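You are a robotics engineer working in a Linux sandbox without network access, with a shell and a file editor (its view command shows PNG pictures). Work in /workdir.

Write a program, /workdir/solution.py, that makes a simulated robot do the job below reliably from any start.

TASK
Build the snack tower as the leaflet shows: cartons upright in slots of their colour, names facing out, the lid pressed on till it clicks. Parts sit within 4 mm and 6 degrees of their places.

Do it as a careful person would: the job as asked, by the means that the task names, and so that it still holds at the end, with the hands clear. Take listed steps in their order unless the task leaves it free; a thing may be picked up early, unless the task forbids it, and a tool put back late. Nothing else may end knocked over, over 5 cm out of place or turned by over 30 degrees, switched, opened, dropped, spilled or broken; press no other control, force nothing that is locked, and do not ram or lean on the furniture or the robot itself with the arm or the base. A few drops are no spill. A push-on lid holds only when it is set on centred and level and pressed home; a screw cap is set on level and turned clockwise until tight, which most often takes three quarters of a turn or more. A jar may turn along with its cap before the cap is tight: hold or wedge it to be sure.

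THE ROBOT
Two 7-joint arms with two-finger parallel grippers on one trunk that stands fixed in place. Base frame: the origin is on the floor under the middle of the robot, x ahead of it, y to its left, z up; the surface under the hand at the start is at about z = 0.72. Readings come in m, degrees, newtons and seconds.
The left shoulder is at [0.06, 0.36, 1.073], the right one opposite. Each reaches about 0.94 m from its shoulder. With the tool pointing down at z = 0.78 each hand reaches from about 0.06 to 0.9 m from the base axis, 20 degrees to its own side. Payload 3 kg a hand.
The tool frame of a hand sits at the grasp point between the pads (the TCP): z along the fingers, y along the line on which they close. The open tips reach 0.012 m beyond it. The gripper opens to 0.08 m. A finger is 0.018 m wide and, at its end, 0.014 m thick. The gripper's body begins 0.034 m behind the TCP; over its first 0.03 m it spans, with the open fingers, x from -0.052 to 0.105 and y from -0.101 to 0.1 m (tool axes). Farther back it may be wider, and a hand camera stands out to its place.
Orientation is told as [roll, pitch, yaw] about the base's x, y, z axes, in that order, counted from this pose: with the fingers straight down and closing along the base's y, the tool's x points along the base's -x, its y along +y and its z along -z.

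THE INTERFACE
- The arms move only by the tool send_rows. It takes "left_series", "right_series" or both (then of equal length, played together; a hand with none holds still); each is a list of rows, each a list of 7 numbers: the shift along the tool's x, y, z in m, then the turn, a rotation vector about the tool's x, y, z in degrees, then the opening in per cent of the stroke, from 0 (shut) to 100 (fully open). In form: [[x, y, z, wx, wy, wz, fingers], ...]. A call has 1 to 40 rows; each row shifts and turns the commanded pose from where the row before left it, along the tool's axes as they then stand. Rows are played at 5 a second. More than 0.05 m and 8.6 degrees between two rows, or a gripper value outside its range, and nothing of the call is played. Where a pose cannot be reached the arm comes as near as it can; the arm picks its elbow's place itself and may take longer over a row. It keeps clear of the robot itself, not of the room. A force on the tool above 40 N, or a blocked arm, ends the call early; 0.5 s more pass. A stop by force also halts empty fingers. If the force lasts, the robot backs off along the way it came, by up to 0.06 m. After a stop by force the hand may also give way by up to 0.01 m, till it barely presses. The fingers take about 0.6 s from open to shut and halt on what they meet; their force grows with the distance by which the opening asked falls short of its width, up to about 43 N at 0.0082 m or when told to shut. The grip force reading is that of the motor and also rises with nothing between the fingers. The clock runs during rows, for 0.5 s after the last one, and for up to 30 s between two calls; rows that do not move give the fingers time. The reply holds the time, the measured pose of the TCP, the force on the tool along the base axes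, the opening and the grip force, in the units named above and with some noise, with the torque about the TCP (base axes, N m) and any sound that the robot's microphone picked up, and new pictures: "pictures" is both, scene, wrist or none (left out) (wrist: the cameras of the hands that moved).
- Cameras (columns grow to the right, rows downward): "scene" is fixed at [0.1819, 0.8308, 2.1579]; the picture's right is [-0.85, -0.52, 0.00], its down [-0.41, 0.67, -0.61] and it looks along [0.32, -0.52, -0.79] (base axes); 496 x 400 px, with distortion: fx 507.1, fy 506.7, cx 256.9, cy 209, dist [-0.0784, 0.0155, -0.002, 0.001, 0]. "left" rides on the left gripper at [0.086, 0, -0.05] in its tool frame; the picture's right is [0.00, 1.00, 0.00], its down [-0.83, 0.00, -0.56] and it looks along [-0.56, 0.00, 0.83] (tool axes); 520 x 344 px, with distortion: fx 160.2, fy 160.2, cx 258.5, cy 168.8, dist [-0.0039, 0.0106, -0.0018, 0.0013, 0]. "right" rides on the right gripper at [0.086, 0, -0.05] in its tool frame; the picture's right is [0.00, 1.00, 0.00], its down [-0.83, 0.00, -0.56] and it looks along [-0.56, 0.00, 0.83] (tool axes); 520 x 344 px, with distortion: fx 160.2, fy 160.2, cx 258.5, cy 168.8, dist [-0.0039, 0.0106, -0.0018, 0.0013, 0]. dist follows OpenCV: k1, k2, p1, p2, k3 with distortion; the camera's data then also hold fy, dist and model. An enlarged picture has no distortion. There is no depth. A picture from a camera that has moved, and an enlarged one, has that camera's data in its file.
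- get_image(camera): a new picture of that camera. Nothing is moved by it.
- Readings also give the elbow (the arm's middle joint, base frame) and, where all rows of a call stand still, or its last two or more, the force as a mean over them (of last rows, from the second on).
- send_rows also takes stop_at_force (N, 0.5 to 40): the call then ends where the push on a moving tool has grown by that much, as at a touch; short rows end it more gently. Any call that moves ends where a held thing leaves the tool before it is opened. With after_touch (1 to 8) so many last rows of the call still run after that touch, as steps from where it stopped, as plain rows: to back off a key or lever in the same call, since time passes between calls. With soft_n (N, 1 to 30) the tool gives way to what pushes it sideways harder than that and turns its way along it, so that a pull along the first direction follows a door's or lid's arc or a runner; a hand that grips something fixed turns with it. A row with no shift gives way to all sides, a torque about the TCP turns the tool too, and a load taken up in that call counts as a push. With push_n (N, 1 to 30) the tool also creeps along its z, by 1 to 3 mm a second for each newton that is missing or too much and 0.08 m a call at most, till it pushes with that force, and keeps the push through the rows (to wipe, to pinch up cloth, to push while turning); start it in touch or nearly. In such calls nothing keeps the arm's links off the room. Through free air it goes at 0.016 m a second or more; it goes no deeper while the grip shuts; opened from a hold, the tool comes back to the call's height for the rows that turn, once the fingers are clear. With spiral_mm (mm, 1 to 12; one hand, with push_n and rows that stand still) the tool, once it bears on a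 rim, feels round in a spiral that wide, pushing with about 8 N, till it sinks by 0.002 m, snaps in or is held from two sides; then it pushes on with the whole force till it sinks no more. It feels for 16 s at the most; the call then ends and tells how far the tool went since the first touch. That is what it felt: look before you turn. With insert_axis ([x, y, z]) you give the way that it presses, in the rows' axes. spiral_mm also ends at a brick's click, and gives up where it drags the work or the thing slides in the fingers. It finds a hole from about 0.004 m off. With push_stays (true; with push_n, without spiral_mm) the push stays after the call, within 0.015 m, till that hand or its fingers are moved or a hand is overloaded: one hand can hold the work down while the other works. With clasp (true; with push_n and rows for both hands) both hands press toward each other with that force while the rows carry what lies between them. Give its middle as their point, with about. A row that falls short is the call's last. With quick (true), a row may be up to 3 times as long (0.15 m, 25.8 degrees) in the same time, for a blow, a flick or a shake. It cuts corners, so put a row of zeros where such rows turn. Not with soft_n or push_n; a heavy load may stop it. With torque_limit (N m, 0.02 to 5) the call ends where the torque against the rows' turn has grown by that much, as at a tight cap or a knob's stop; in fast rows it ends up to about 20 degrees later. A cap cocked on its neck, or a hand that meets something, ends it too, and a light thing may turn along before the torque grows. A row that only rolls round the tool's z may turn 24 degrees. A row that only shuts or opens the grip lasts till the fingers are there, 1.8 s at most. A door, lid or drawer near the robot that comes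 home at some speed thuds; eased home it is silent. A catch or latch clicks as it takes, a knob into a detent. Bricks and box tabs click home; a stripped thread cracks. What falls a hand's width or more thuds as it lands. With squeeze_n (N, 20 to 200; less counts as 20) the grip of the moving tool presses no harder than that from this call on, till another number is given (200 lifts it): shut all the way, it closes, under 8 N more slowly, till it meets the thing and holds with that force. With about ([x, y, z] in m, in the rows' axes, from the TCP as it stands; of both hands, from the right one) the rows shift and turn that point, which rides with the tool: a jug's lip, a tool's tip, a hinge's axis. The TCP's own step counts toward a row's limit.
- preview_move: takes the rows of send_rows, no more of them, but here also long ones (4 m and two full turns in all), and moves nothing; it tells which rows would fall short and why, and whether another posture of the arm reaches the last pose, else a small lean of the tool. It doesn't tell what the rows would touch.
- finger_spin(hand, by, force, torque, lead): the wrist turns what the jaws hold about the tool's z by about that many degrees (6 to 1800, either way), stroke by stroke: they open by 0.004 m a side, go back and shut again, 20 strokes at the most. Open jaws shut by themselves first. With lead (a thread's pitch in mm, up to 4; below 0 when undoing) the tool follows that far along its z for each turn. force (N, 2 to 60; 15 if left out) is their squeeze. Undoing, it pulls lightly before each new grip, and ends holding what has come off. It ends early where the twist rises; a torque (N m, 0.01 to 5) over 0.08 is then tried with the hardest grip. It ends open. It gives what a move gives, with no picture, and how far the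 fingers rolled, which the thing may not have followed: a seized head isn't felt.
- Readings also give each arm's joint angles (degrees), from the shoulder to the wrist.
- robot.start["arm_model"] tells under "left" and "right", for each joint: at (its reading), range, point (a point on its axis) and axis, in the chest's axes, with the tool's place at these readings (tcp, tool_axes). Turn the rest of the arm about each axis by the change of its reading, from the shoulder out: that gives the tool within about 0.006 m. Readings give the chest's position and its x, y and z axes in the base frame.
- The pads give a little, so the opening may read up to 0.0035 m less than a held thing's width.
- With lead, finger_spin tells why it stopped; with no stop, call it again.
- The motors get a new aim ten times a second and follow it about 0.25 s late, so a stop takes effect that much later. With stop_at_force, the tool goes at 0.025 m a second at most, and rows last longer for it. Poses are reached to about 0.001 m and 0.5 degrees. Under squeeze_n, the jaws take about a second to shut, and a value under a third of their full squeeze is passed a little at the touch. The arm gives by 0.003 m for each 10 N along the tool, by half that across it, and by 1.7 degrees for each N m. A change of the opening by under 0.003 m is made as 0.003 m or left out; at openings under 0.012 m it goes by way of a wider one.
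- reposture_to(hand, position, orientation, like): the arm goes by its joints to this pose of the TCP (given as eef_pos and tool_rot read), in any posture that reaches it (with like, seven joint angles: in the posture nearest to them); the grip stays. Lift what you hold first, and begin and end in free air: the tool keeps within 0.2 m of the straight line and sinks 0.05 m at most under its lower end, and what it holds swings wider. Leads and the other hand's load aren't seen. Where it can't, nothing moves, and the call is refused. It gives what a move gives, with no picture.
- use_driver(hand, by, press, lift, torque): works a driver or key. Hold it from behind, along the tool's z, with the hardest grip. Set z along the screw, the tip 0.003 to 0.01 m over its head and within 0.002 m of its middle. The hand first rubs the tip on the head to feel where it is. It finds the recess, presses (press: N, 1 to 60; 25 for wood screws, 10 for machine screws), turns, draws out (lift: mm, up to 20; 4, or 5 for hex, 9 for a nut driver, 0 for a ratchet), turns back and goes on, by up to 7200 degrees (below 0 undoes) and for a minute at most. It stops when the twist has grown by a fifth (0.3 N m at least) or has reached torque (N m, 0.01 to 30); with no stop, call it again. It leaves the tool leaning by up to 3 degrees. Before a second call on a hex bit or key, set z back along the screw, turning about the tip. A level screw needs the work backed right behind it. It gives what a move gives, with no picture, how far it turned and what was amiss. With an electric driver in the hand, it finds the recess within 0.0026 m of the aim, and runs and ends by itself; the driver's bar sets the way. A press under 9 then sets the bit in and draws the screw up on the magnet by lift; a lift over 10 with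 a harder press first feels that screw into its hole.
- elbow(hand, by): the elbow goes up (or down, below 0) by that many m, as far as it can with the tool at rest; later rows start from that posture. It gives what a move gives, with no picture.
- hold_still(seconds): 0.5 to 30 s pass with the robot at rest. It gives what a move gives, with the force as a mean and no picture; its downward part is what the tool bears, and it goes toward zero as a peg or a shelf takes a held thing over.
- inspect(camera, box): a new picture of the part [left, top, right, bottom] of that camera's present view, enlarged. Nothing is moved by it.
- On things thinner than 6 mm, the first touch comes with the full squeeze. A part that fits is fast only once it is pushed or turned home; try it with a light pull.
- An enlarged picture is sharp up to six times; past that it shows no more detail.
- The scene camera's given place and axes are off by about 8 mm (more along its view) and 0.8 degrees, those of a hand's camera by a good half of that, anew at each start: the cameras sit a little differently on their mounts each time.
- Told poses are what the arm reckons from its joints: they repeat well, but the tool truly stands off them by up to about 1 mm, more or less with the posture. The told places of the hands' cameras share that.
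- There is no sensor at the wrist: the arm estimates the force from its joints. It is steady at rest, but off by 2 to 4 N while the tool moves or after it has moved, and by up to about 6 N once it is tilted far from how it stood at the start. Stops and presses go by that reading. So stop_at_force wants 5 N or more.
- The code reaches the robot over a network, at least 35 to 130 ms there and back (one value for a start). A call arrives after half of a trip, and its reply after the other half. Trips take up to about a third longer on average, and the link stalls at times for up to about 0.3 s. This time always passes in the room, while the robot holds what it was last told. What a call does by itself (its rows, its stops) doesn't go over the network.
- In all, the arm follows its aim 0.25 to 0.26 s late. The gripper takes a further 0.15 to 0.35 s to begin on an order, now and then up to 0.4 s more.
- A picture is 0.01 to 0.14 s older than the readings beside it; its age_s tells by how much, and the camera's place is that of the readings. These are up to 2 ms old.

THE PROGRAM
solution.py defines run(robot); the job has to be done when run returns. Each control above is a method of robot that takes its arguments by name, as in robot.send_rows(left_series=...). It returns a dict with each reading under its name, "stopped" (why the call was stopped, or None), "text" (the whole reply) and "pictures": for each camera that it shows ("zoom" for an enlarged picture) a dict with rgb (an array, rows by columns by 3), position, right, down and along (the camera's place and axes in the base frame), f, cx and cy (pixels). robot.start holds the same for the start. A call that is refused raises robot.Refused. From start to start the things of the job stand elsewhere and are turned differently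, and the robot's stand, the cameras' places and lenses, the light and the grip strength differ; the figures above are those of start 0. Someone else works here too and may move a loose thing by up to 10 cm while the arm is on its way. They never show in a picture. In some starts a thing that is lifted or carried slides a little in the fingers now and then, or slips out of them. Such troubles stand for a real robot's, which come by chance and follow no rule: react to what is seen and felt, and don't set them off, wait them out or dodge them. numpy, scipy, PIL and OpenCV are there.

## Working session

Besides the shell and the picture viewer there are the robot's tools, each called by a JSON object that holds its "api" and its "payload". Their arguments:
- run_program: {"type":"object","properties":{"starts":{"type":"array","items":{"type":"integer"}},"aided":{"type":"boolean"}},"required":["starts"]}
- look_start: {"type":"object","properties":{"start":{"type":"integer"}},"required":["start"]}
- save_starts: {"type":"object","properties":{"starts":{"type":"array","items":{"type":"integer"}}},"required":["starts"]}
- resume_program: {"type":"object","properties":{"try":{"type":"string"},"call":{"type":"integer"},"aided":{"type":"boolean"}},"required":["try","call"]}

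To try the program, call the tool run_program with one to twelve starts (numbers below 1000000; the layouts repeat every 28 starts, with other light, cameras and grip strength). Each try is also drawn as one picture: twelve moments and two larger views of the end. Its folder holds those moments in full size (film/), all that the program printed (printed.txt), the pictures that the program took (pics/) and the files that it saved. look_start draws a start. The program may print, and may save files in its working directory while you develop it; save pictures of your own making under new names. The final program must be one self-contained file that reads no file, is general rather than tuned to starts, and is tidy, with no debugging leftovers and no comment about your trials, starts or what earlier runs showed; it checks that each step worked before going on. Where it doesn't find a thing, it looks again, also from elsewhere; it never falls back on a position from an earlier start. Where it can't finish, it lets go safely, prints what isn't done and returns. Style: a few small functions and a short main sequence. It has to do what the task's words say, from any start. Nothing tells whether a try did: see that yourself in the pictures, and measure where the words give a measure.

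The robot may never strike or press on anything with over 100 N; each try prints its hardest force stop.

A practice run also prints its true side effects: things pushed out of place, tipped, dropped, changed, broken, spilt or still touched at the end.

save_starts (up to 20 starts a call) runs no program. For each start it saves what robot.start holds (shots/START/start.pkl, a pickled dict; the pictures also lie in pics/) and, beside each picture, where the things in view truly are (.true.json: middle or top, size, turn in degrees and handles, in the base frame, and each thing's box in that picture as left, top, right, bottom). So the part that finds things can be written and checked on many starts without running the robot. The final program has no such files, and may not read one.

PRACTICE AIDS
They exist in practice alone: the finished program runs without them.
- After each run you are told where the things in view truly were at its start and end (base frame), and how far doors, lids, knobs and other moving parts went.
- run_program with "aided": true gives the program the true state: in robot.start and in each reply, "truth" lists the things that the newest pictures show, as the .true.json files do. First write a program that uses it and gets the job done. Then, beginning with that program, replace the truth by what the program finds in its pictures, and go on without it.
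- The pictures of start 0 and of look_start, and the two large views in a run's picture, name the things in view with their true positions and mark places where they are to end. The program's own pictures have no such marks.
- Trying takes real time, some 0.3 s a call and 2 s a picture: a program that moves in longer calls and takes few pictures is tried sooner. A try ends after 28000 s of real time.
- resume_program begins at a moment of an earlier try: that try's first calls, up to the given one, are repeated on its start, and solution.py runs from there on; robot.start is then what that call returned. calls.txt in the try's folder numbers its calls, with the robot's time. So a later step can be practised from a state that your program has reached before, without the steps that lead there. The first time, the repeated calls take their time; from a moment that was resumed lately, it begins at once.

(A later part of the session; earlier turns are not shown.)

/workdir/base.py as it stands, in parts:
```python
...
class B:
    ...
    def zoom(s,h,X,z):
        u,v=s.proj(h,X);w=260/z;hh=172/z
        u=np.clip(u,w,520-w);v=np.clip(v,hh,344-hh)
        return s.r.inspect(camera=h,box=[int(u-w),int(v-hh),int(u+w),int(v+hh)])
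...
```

View /workdir/o.png

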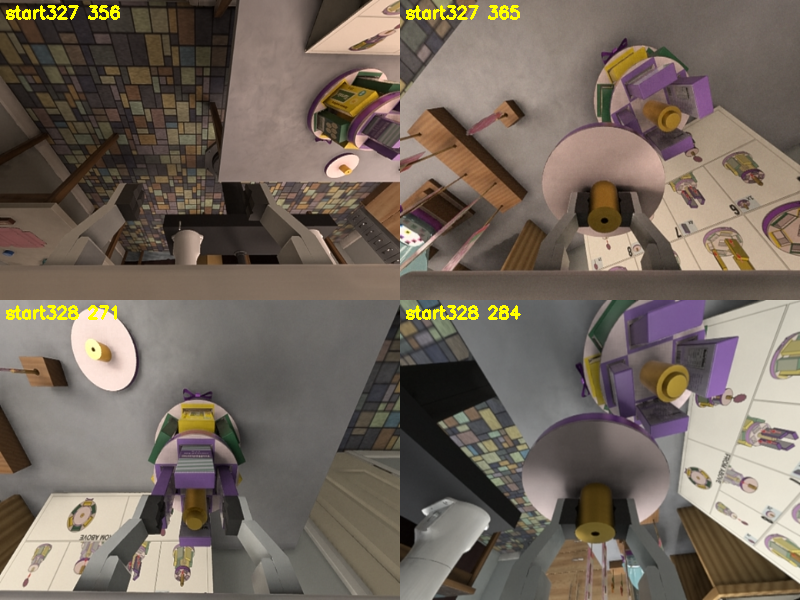

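```bash
cd /workdir && cut -c1-170 runs/082_start331/calls.txt | sed -n 30,260p
```

```text
30 88.0 s send_rows
31 88.1 s inspect
32 116.0 s send_rows
33 123.3 s send_rows
34 123.4 s inspect
35 124.9 s send_rows
36 127.5 s send_rows
37 128.8 s send_rows
38 134.4 s send_rows
39 136.1 s send_rows
40 137.9 s send_rows
41 138.1 s inspect
42 141.3 s send_rows
43 141.4 s inspect
44 142.9 s send_rows
45 145.8 s send_rows
46 147.4 s send_rows
47 151.7 s send_rows
48 152.8 s elbow
49 153.8 s send_rows
50 153.9 s inspect
51 155.2 s send_rows
52 158.6 s send_rows
53 158.7 s inspect
54 160.0 s send_rows
55 162.4 s send_rows
56 164.0 s send_rows
57 165.8 s send_rows
58 166.6 s send_rows
59 166.8 s inspect
60 173.6 s send_rows
61 180.5 s send_rows
62 180.6 s inspect
63 182.2 s send_rows
64 185.0 s send_rows
65 187.5 s send_rows
66 195.2 s send_rows
67 196.7 s elbow
68 197.7 s send_rows
69 197.8 s inspect
70 199.0 s send_rows
71 202.5 s send_rows
72 202.6 s inspect
73 203.9 s send_rows
74 206.1 s send_rows
75 207.4 s send_rows
76 209.2 s send_rows
77 210.2 s send_rows
78 210.4 s inspect
79 218.5 s send_rows
80 224.3 s send_rows
81 224.5 s inspect
82 225.8 s send_rows
83 228.5 s send_rows
84 230.5 s send_rows
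85 234.4 s send_rows
86 234.5 s inspect
87 235.6 s send_rows
88 239.3 s send_rows
89 239.5 s inspect
90 240.8 s send_rows
91 242.1 s send_rows
92 243.4 s send_rows
93 243.5 s inspect
94 245.2 s send_rows
95 246.7 s send_rows
96 247.9 s send_rows
97 248.0 s inspect
98 249.7 s send_rows
99 251.2 s send_rows
100 252.4 s send_rows
101 252.6 s inspect
102 254.3 s send_rows
103 255.9 s send_rows
104 257.1 s send_rows
105 257.2 s inspect
106 259.0 s send_rows
107 260.5 s send_rows
108 261.7 s send_rows
109 261.9 s inspect
110 263.6 s send_rows
111 265.2 s send_rows
112 266.4 s send_rows
113 266.5 s inspect
114 268.0 s send_rows
115 269.6 s send_rows
116 270.9 s send_rows
117 271.0 s inspect
118 272.8 s send_rows
119 274.3 s send_rows
120 275.5 s send_rows
121 275.7 s inspect
122 277.0 s send_rows
123 280.8 s send_rows
124 280.9 s inspect
125 282.0 s send_rows
126 283.9 s send_rows
127 285.1 s send_rows
128 286.9 s send_rows
129 287.1 s inspect
130 289.0 s send_rows
131 293.1 s send_rows
132 293.2 s inspect
133 295.6 s send_rows
134 295.7 s inspect
135 300.8 s send_rows
136 300.9 s inspect
137 303.4 s send_rows
138 303.5 s inspect
139 309.9 s send_rows
140 313.4 s send_rows
141 313.5 s inspect
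142 316.4 s send_rows
143 316.5 s inspect
144 321.9 s send_rows
145 323.4 s elbow
146 324.4 s send_rows
147 324.5 s inspect
148 327.1 s send_rows
149 327.2 s inspect
150 340.1 s send_rows
151 346.0 s send_rows
152 347.2 s elbow
153 348.3 s send_rows
154 348.4 s inspect
155 349.7 s send_rows
156 352.5 s send_rows
157 354.8 s send_rows
158 358.6 s send_rows
159 358.7 s inspect
160 359.9 s send_rows
161 363.6 s send_rows
162 363.7 s inspect
163 365.2 s send_rows
164 366.8 s send_rows
165 368.0 s send_rows
166 368.1 s inspect
167 369.6 s send_rows
168 371.9 s send_rows
169 373.1 s send_rows
170 374.9 s send_rows
171 375.8 s send_rows
172 375.9 s inspect
173 381.0 s send_rows
174 381.2 s inspect
175 382.4 s send_rows
176 385.2 s send_rows
177 387.3 s send_rows
178 390.9 s send_rows
179 391.0 s inspect
180 392.2 s send_rows
181 395.8 s send_rows
182 396.0 s inspect
183 397.6 s send_rows
184 400.3 s send_rows
185 401.6 s send_rows
186 403.4 s send_rows
187 404.2 s send_rows
188 404.4 s inspect
189 410.6 s send_rows
190 412.3 s elbow
191 413.3 s send_rows
192 413.5 s inspect
193 414.6 s send_rows
194 417.3 s send_rows
195 419.1 s send_rows
196 424.5 s send_rows
197 424.6 s inspect
198 425.8 s send_rows
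199 429.2 s send_rows
200 429.4 s inspect
201 430.8 s send_rows
202 433.1 s send_rows
203 434.6 s send_rows
204 436.4 s send_rows
205 437.2 s send_rows
206 437.4 s inspect
207 442.6 s send_rows
208 442.7 s inspect
209 443.9 s send_rows
210 446.7 s send_rows
211 449.0 s send_rows
212 451.8 s send_rows
213 451.9 s inspect
214 453.2 s send_rows
215 455.4 s send_rows
216 456.6 s send_rows
217 458.5 s send_rows
218 458.6 s inspect
219 465.2 s send_rows
220 466.4 s elbow
221 467.4 s send_rows
222 474.5 s send_rows
223 475.6 s elbow
224 476.7 s send_rows
225 476.8 s inspect
226 478.3 s send_rows
227 481.0 s send_rows
228 483.0 s send_rows
229 487.7 s send_rows
230 487.8 s inspect
231 489.0 s send_rows
232 492.4 s send_rows
233 492.6 s inspect
234 494.1 s send_rows
235 496.6 s send_rows
236 497.6 s send_rows
237 499.4 s send_rows
238 500.2 s send_rows
239 500.4 s inspect
240 508.0 s send_rows
241 515.7 s send_rows
242 515.8 s inspect
243 517.0 s send_rows
244 519.8 s send_rows
245 521.6 s send_rows
246 527.8 s send_rows
247 528.9 s elbow
248 529.9 s send_rows
249 530.0 s inspect
250 531.3 s send_rows
251 534.9 s send_rows
252 535.0 s inspect
253 536.5 s send_rows
254 538.8 s send_rows
255 540.3 s send_rows
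256 542.2 s send_rows
257 543.1 s send_rows
258 543.2 s inspect
259 550.6 s send_rows
260 551.9 s elbow
```

```bash
cd /workdir && ls runs/082_start331/pics/*zoom.png | sed -n 24,44p | xargs -n1 basename | tr '\n' ' '; python3 - <<'E'
import glob,cv2,numpy as np
fs=sorted(glob.glob('runs/082_start331/pics/*zoom.png'))
ims=[]
for f in fs[24:36]:
    im=cv2.resize(cv2.imread(f),(440,330));cv2.putText(im,f[-12:-9],(5,18),0,.6,(0,255,255),2);ims.append(im)
cv2.imwrite('o.png',np.vstack([np.hstack(ims[i:i+4]) for i in (0,4,8)]))
E
```

```text
098_zoom.png 102_zoom.png 108_zoom.png 111_zoom.png 116_zoom.png 120_zoom.png 124_zoom.png 129_zoom.png 133_zoom.png 137_zoom.png 142_zoom.png 146_zoom.png 149_zoom.png 155_zoom.png 158_zoom.png 160_zoom.png 162_zoom.png 165_zoom.png 168_zoom.png 170_zoom.png 175_zoom.png 
```

View /workdir/o.png

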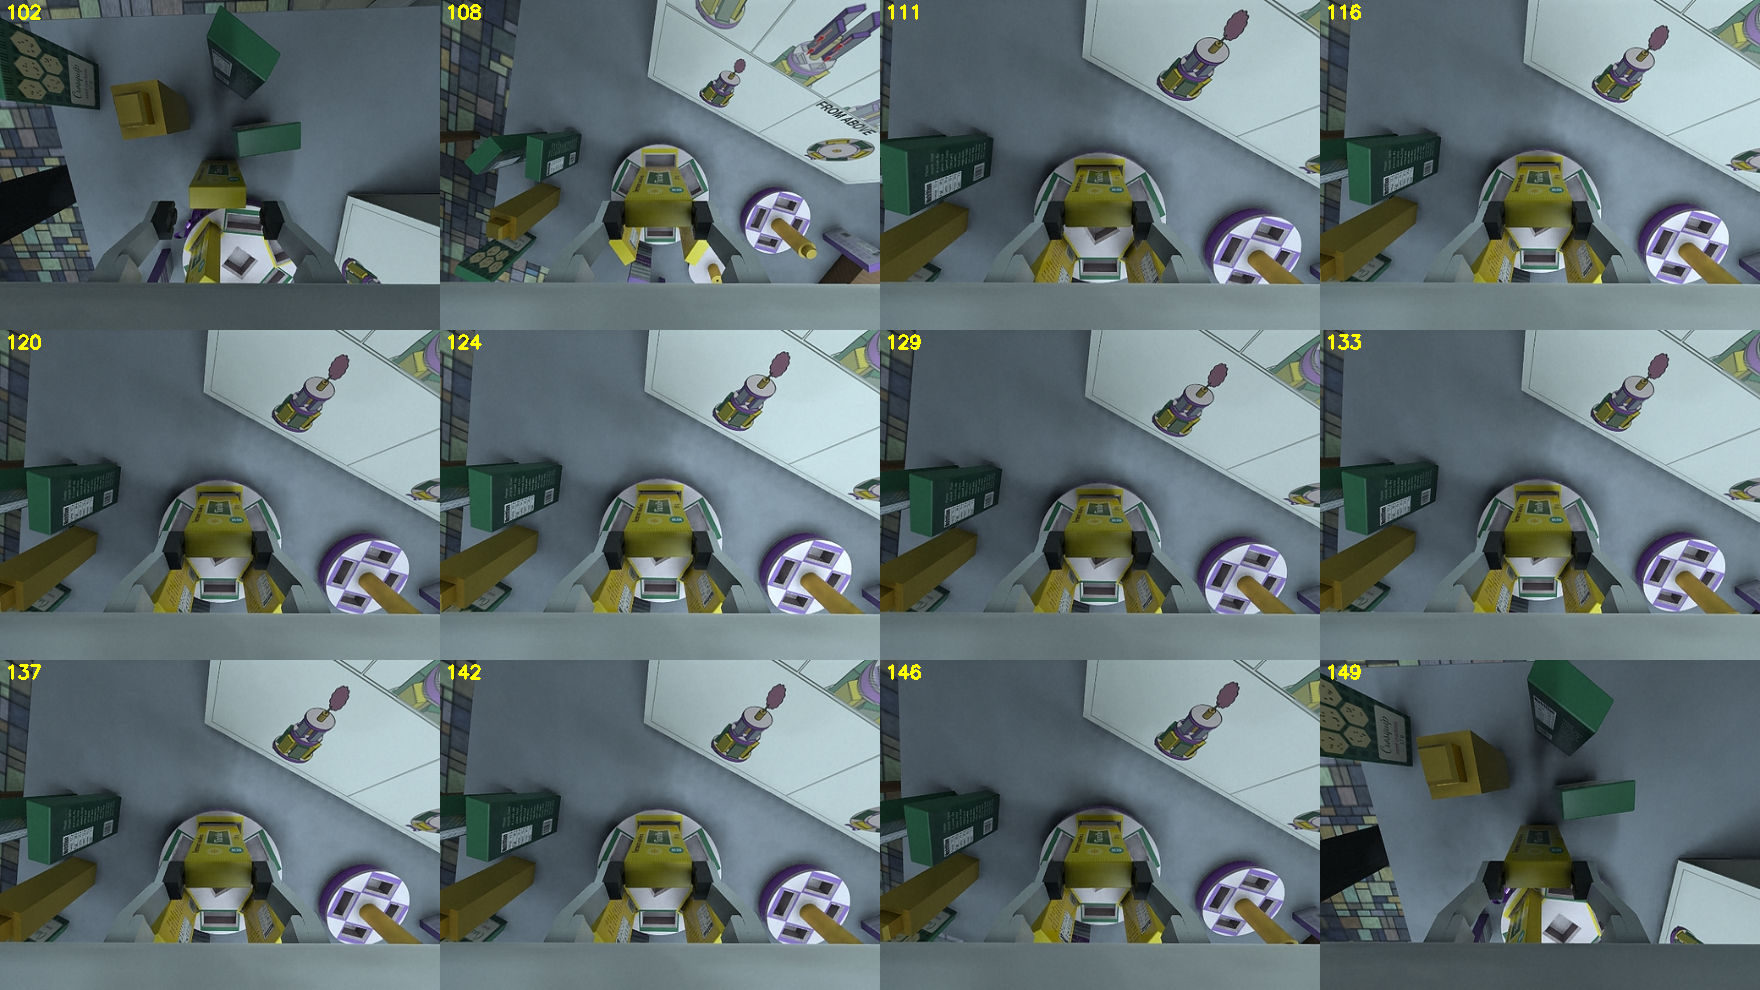

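View /workdir/runs/082_start331/film.png

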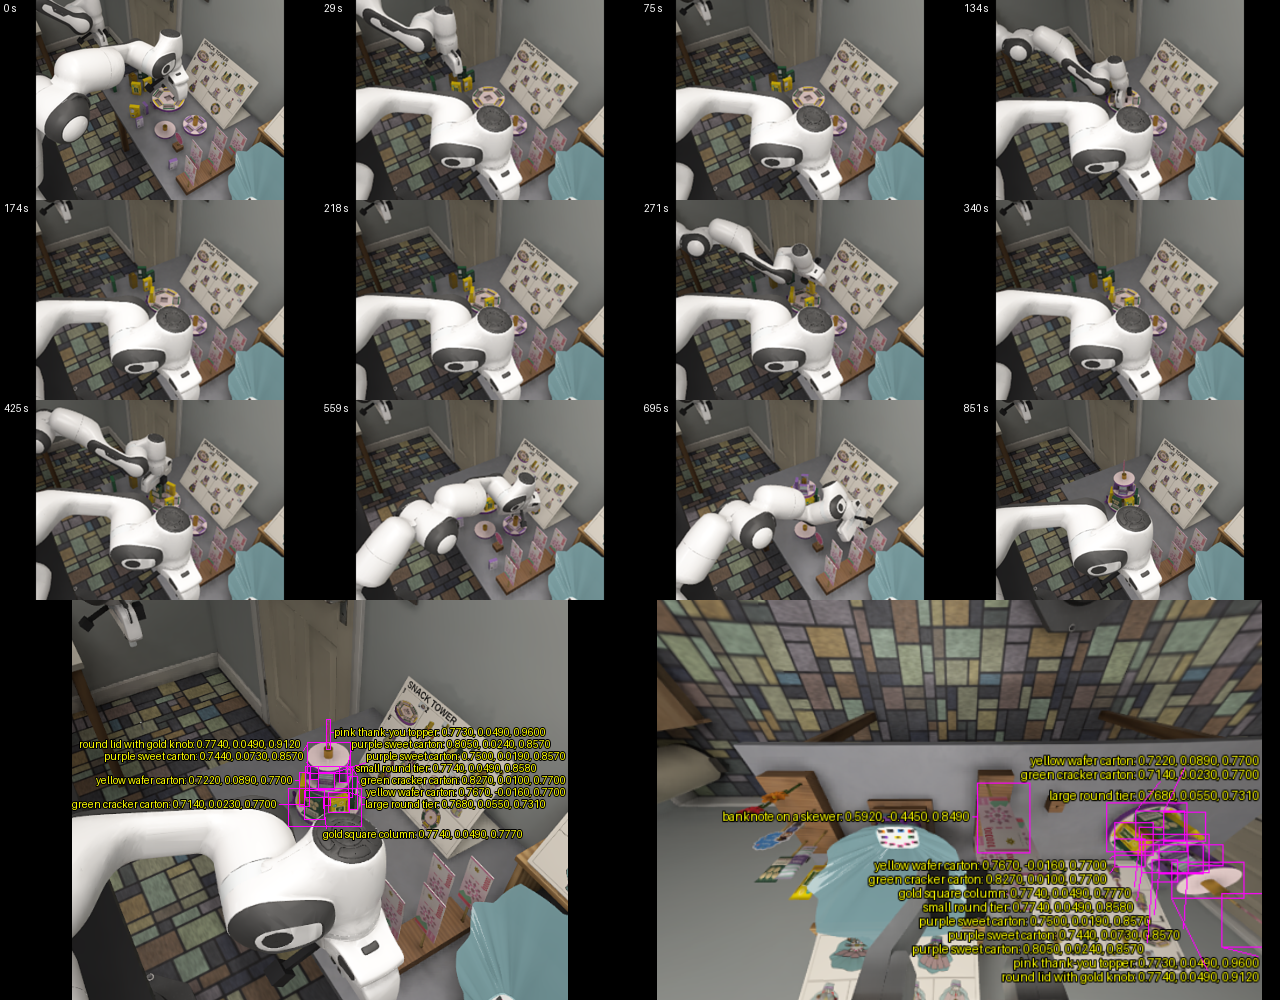

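```bash
cd /workdir && python3 -m py_compile solution.py && cmp solution.py runs/082_start331/solution.py && echo "identical to the version that ran"; grep -nE "open\(|imread|imwrite|pickle|truth|np\.load|np\.save|sleep" solution.py; grep -nE "^(import|from) " solution.py; grep -n "print(" solution.py; for d in runs/082_*; do echo "$d: $(tr '\n' '|' < $d/printed.txt)"; done
```

```text
identical to the version that ran
7:from collections import namedtuple
8:from contextlib import suppress
9:from copy import copy
10:from functools import cache
11:from itertools import permutations, product
13:import cv2
14:import numpy as np
15:from scipy.ndimage import gaussian_filter1d, map_coordinates
16:from scipy.spatial.transform import Rotation
612:def read_print(views, part, solids):
1281:                read_print(views, part, solids_of(parts))
1359:            if read_print([view], part, self.solids()):
1598:                print("Looking again:", surprise)
1621:        print("Stopped:", reason)
1623:    print("Not in place: " + ", ".join(job.undone()) if job.undone() else "The tower is built.")
runs/082_start321: The tower is built.|
runs/082_start322: The tower is built.|
runs/082_start323: The tower is built.|
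runs/082_start324: The tower is built.|
runs/082_start325: Looking again: stopped in row 4 (right hand): the held thing left the tool; the commanded pose is now the measured one|Looking again: stopped in row 4 (right hand): the held thing left the tool; the commanded pose is now the measured one|The tower is built.|
runs/082_start326: Looking again: the large tier is not where it was|Looking again: stopped in row 4 (left hand): the held thing left the tool; the commanded pose is now the measured one|The tower is built.|
runs/082_start327: Looking again: stopped in row 4 (right hand): the held thing left the tool; the commanded pose is now the measured one|Looking again: stopped in row 5 (right hand): the held thing left the tool; the commanded pose is now the measured one|The tower is built.|
runs/082_start328: The tower is built.|
runs/082_start329: The tower is built.|
runs/082_start330: The tower is built.|
runs/082_start331: Looking again: the yellow did not go in|The tower is built.|
runs/082_start342: Looking again: stopped in row 4 (right hand): the held thing left the tool; the commanded pose is now the measured one|The tower is built.|
```

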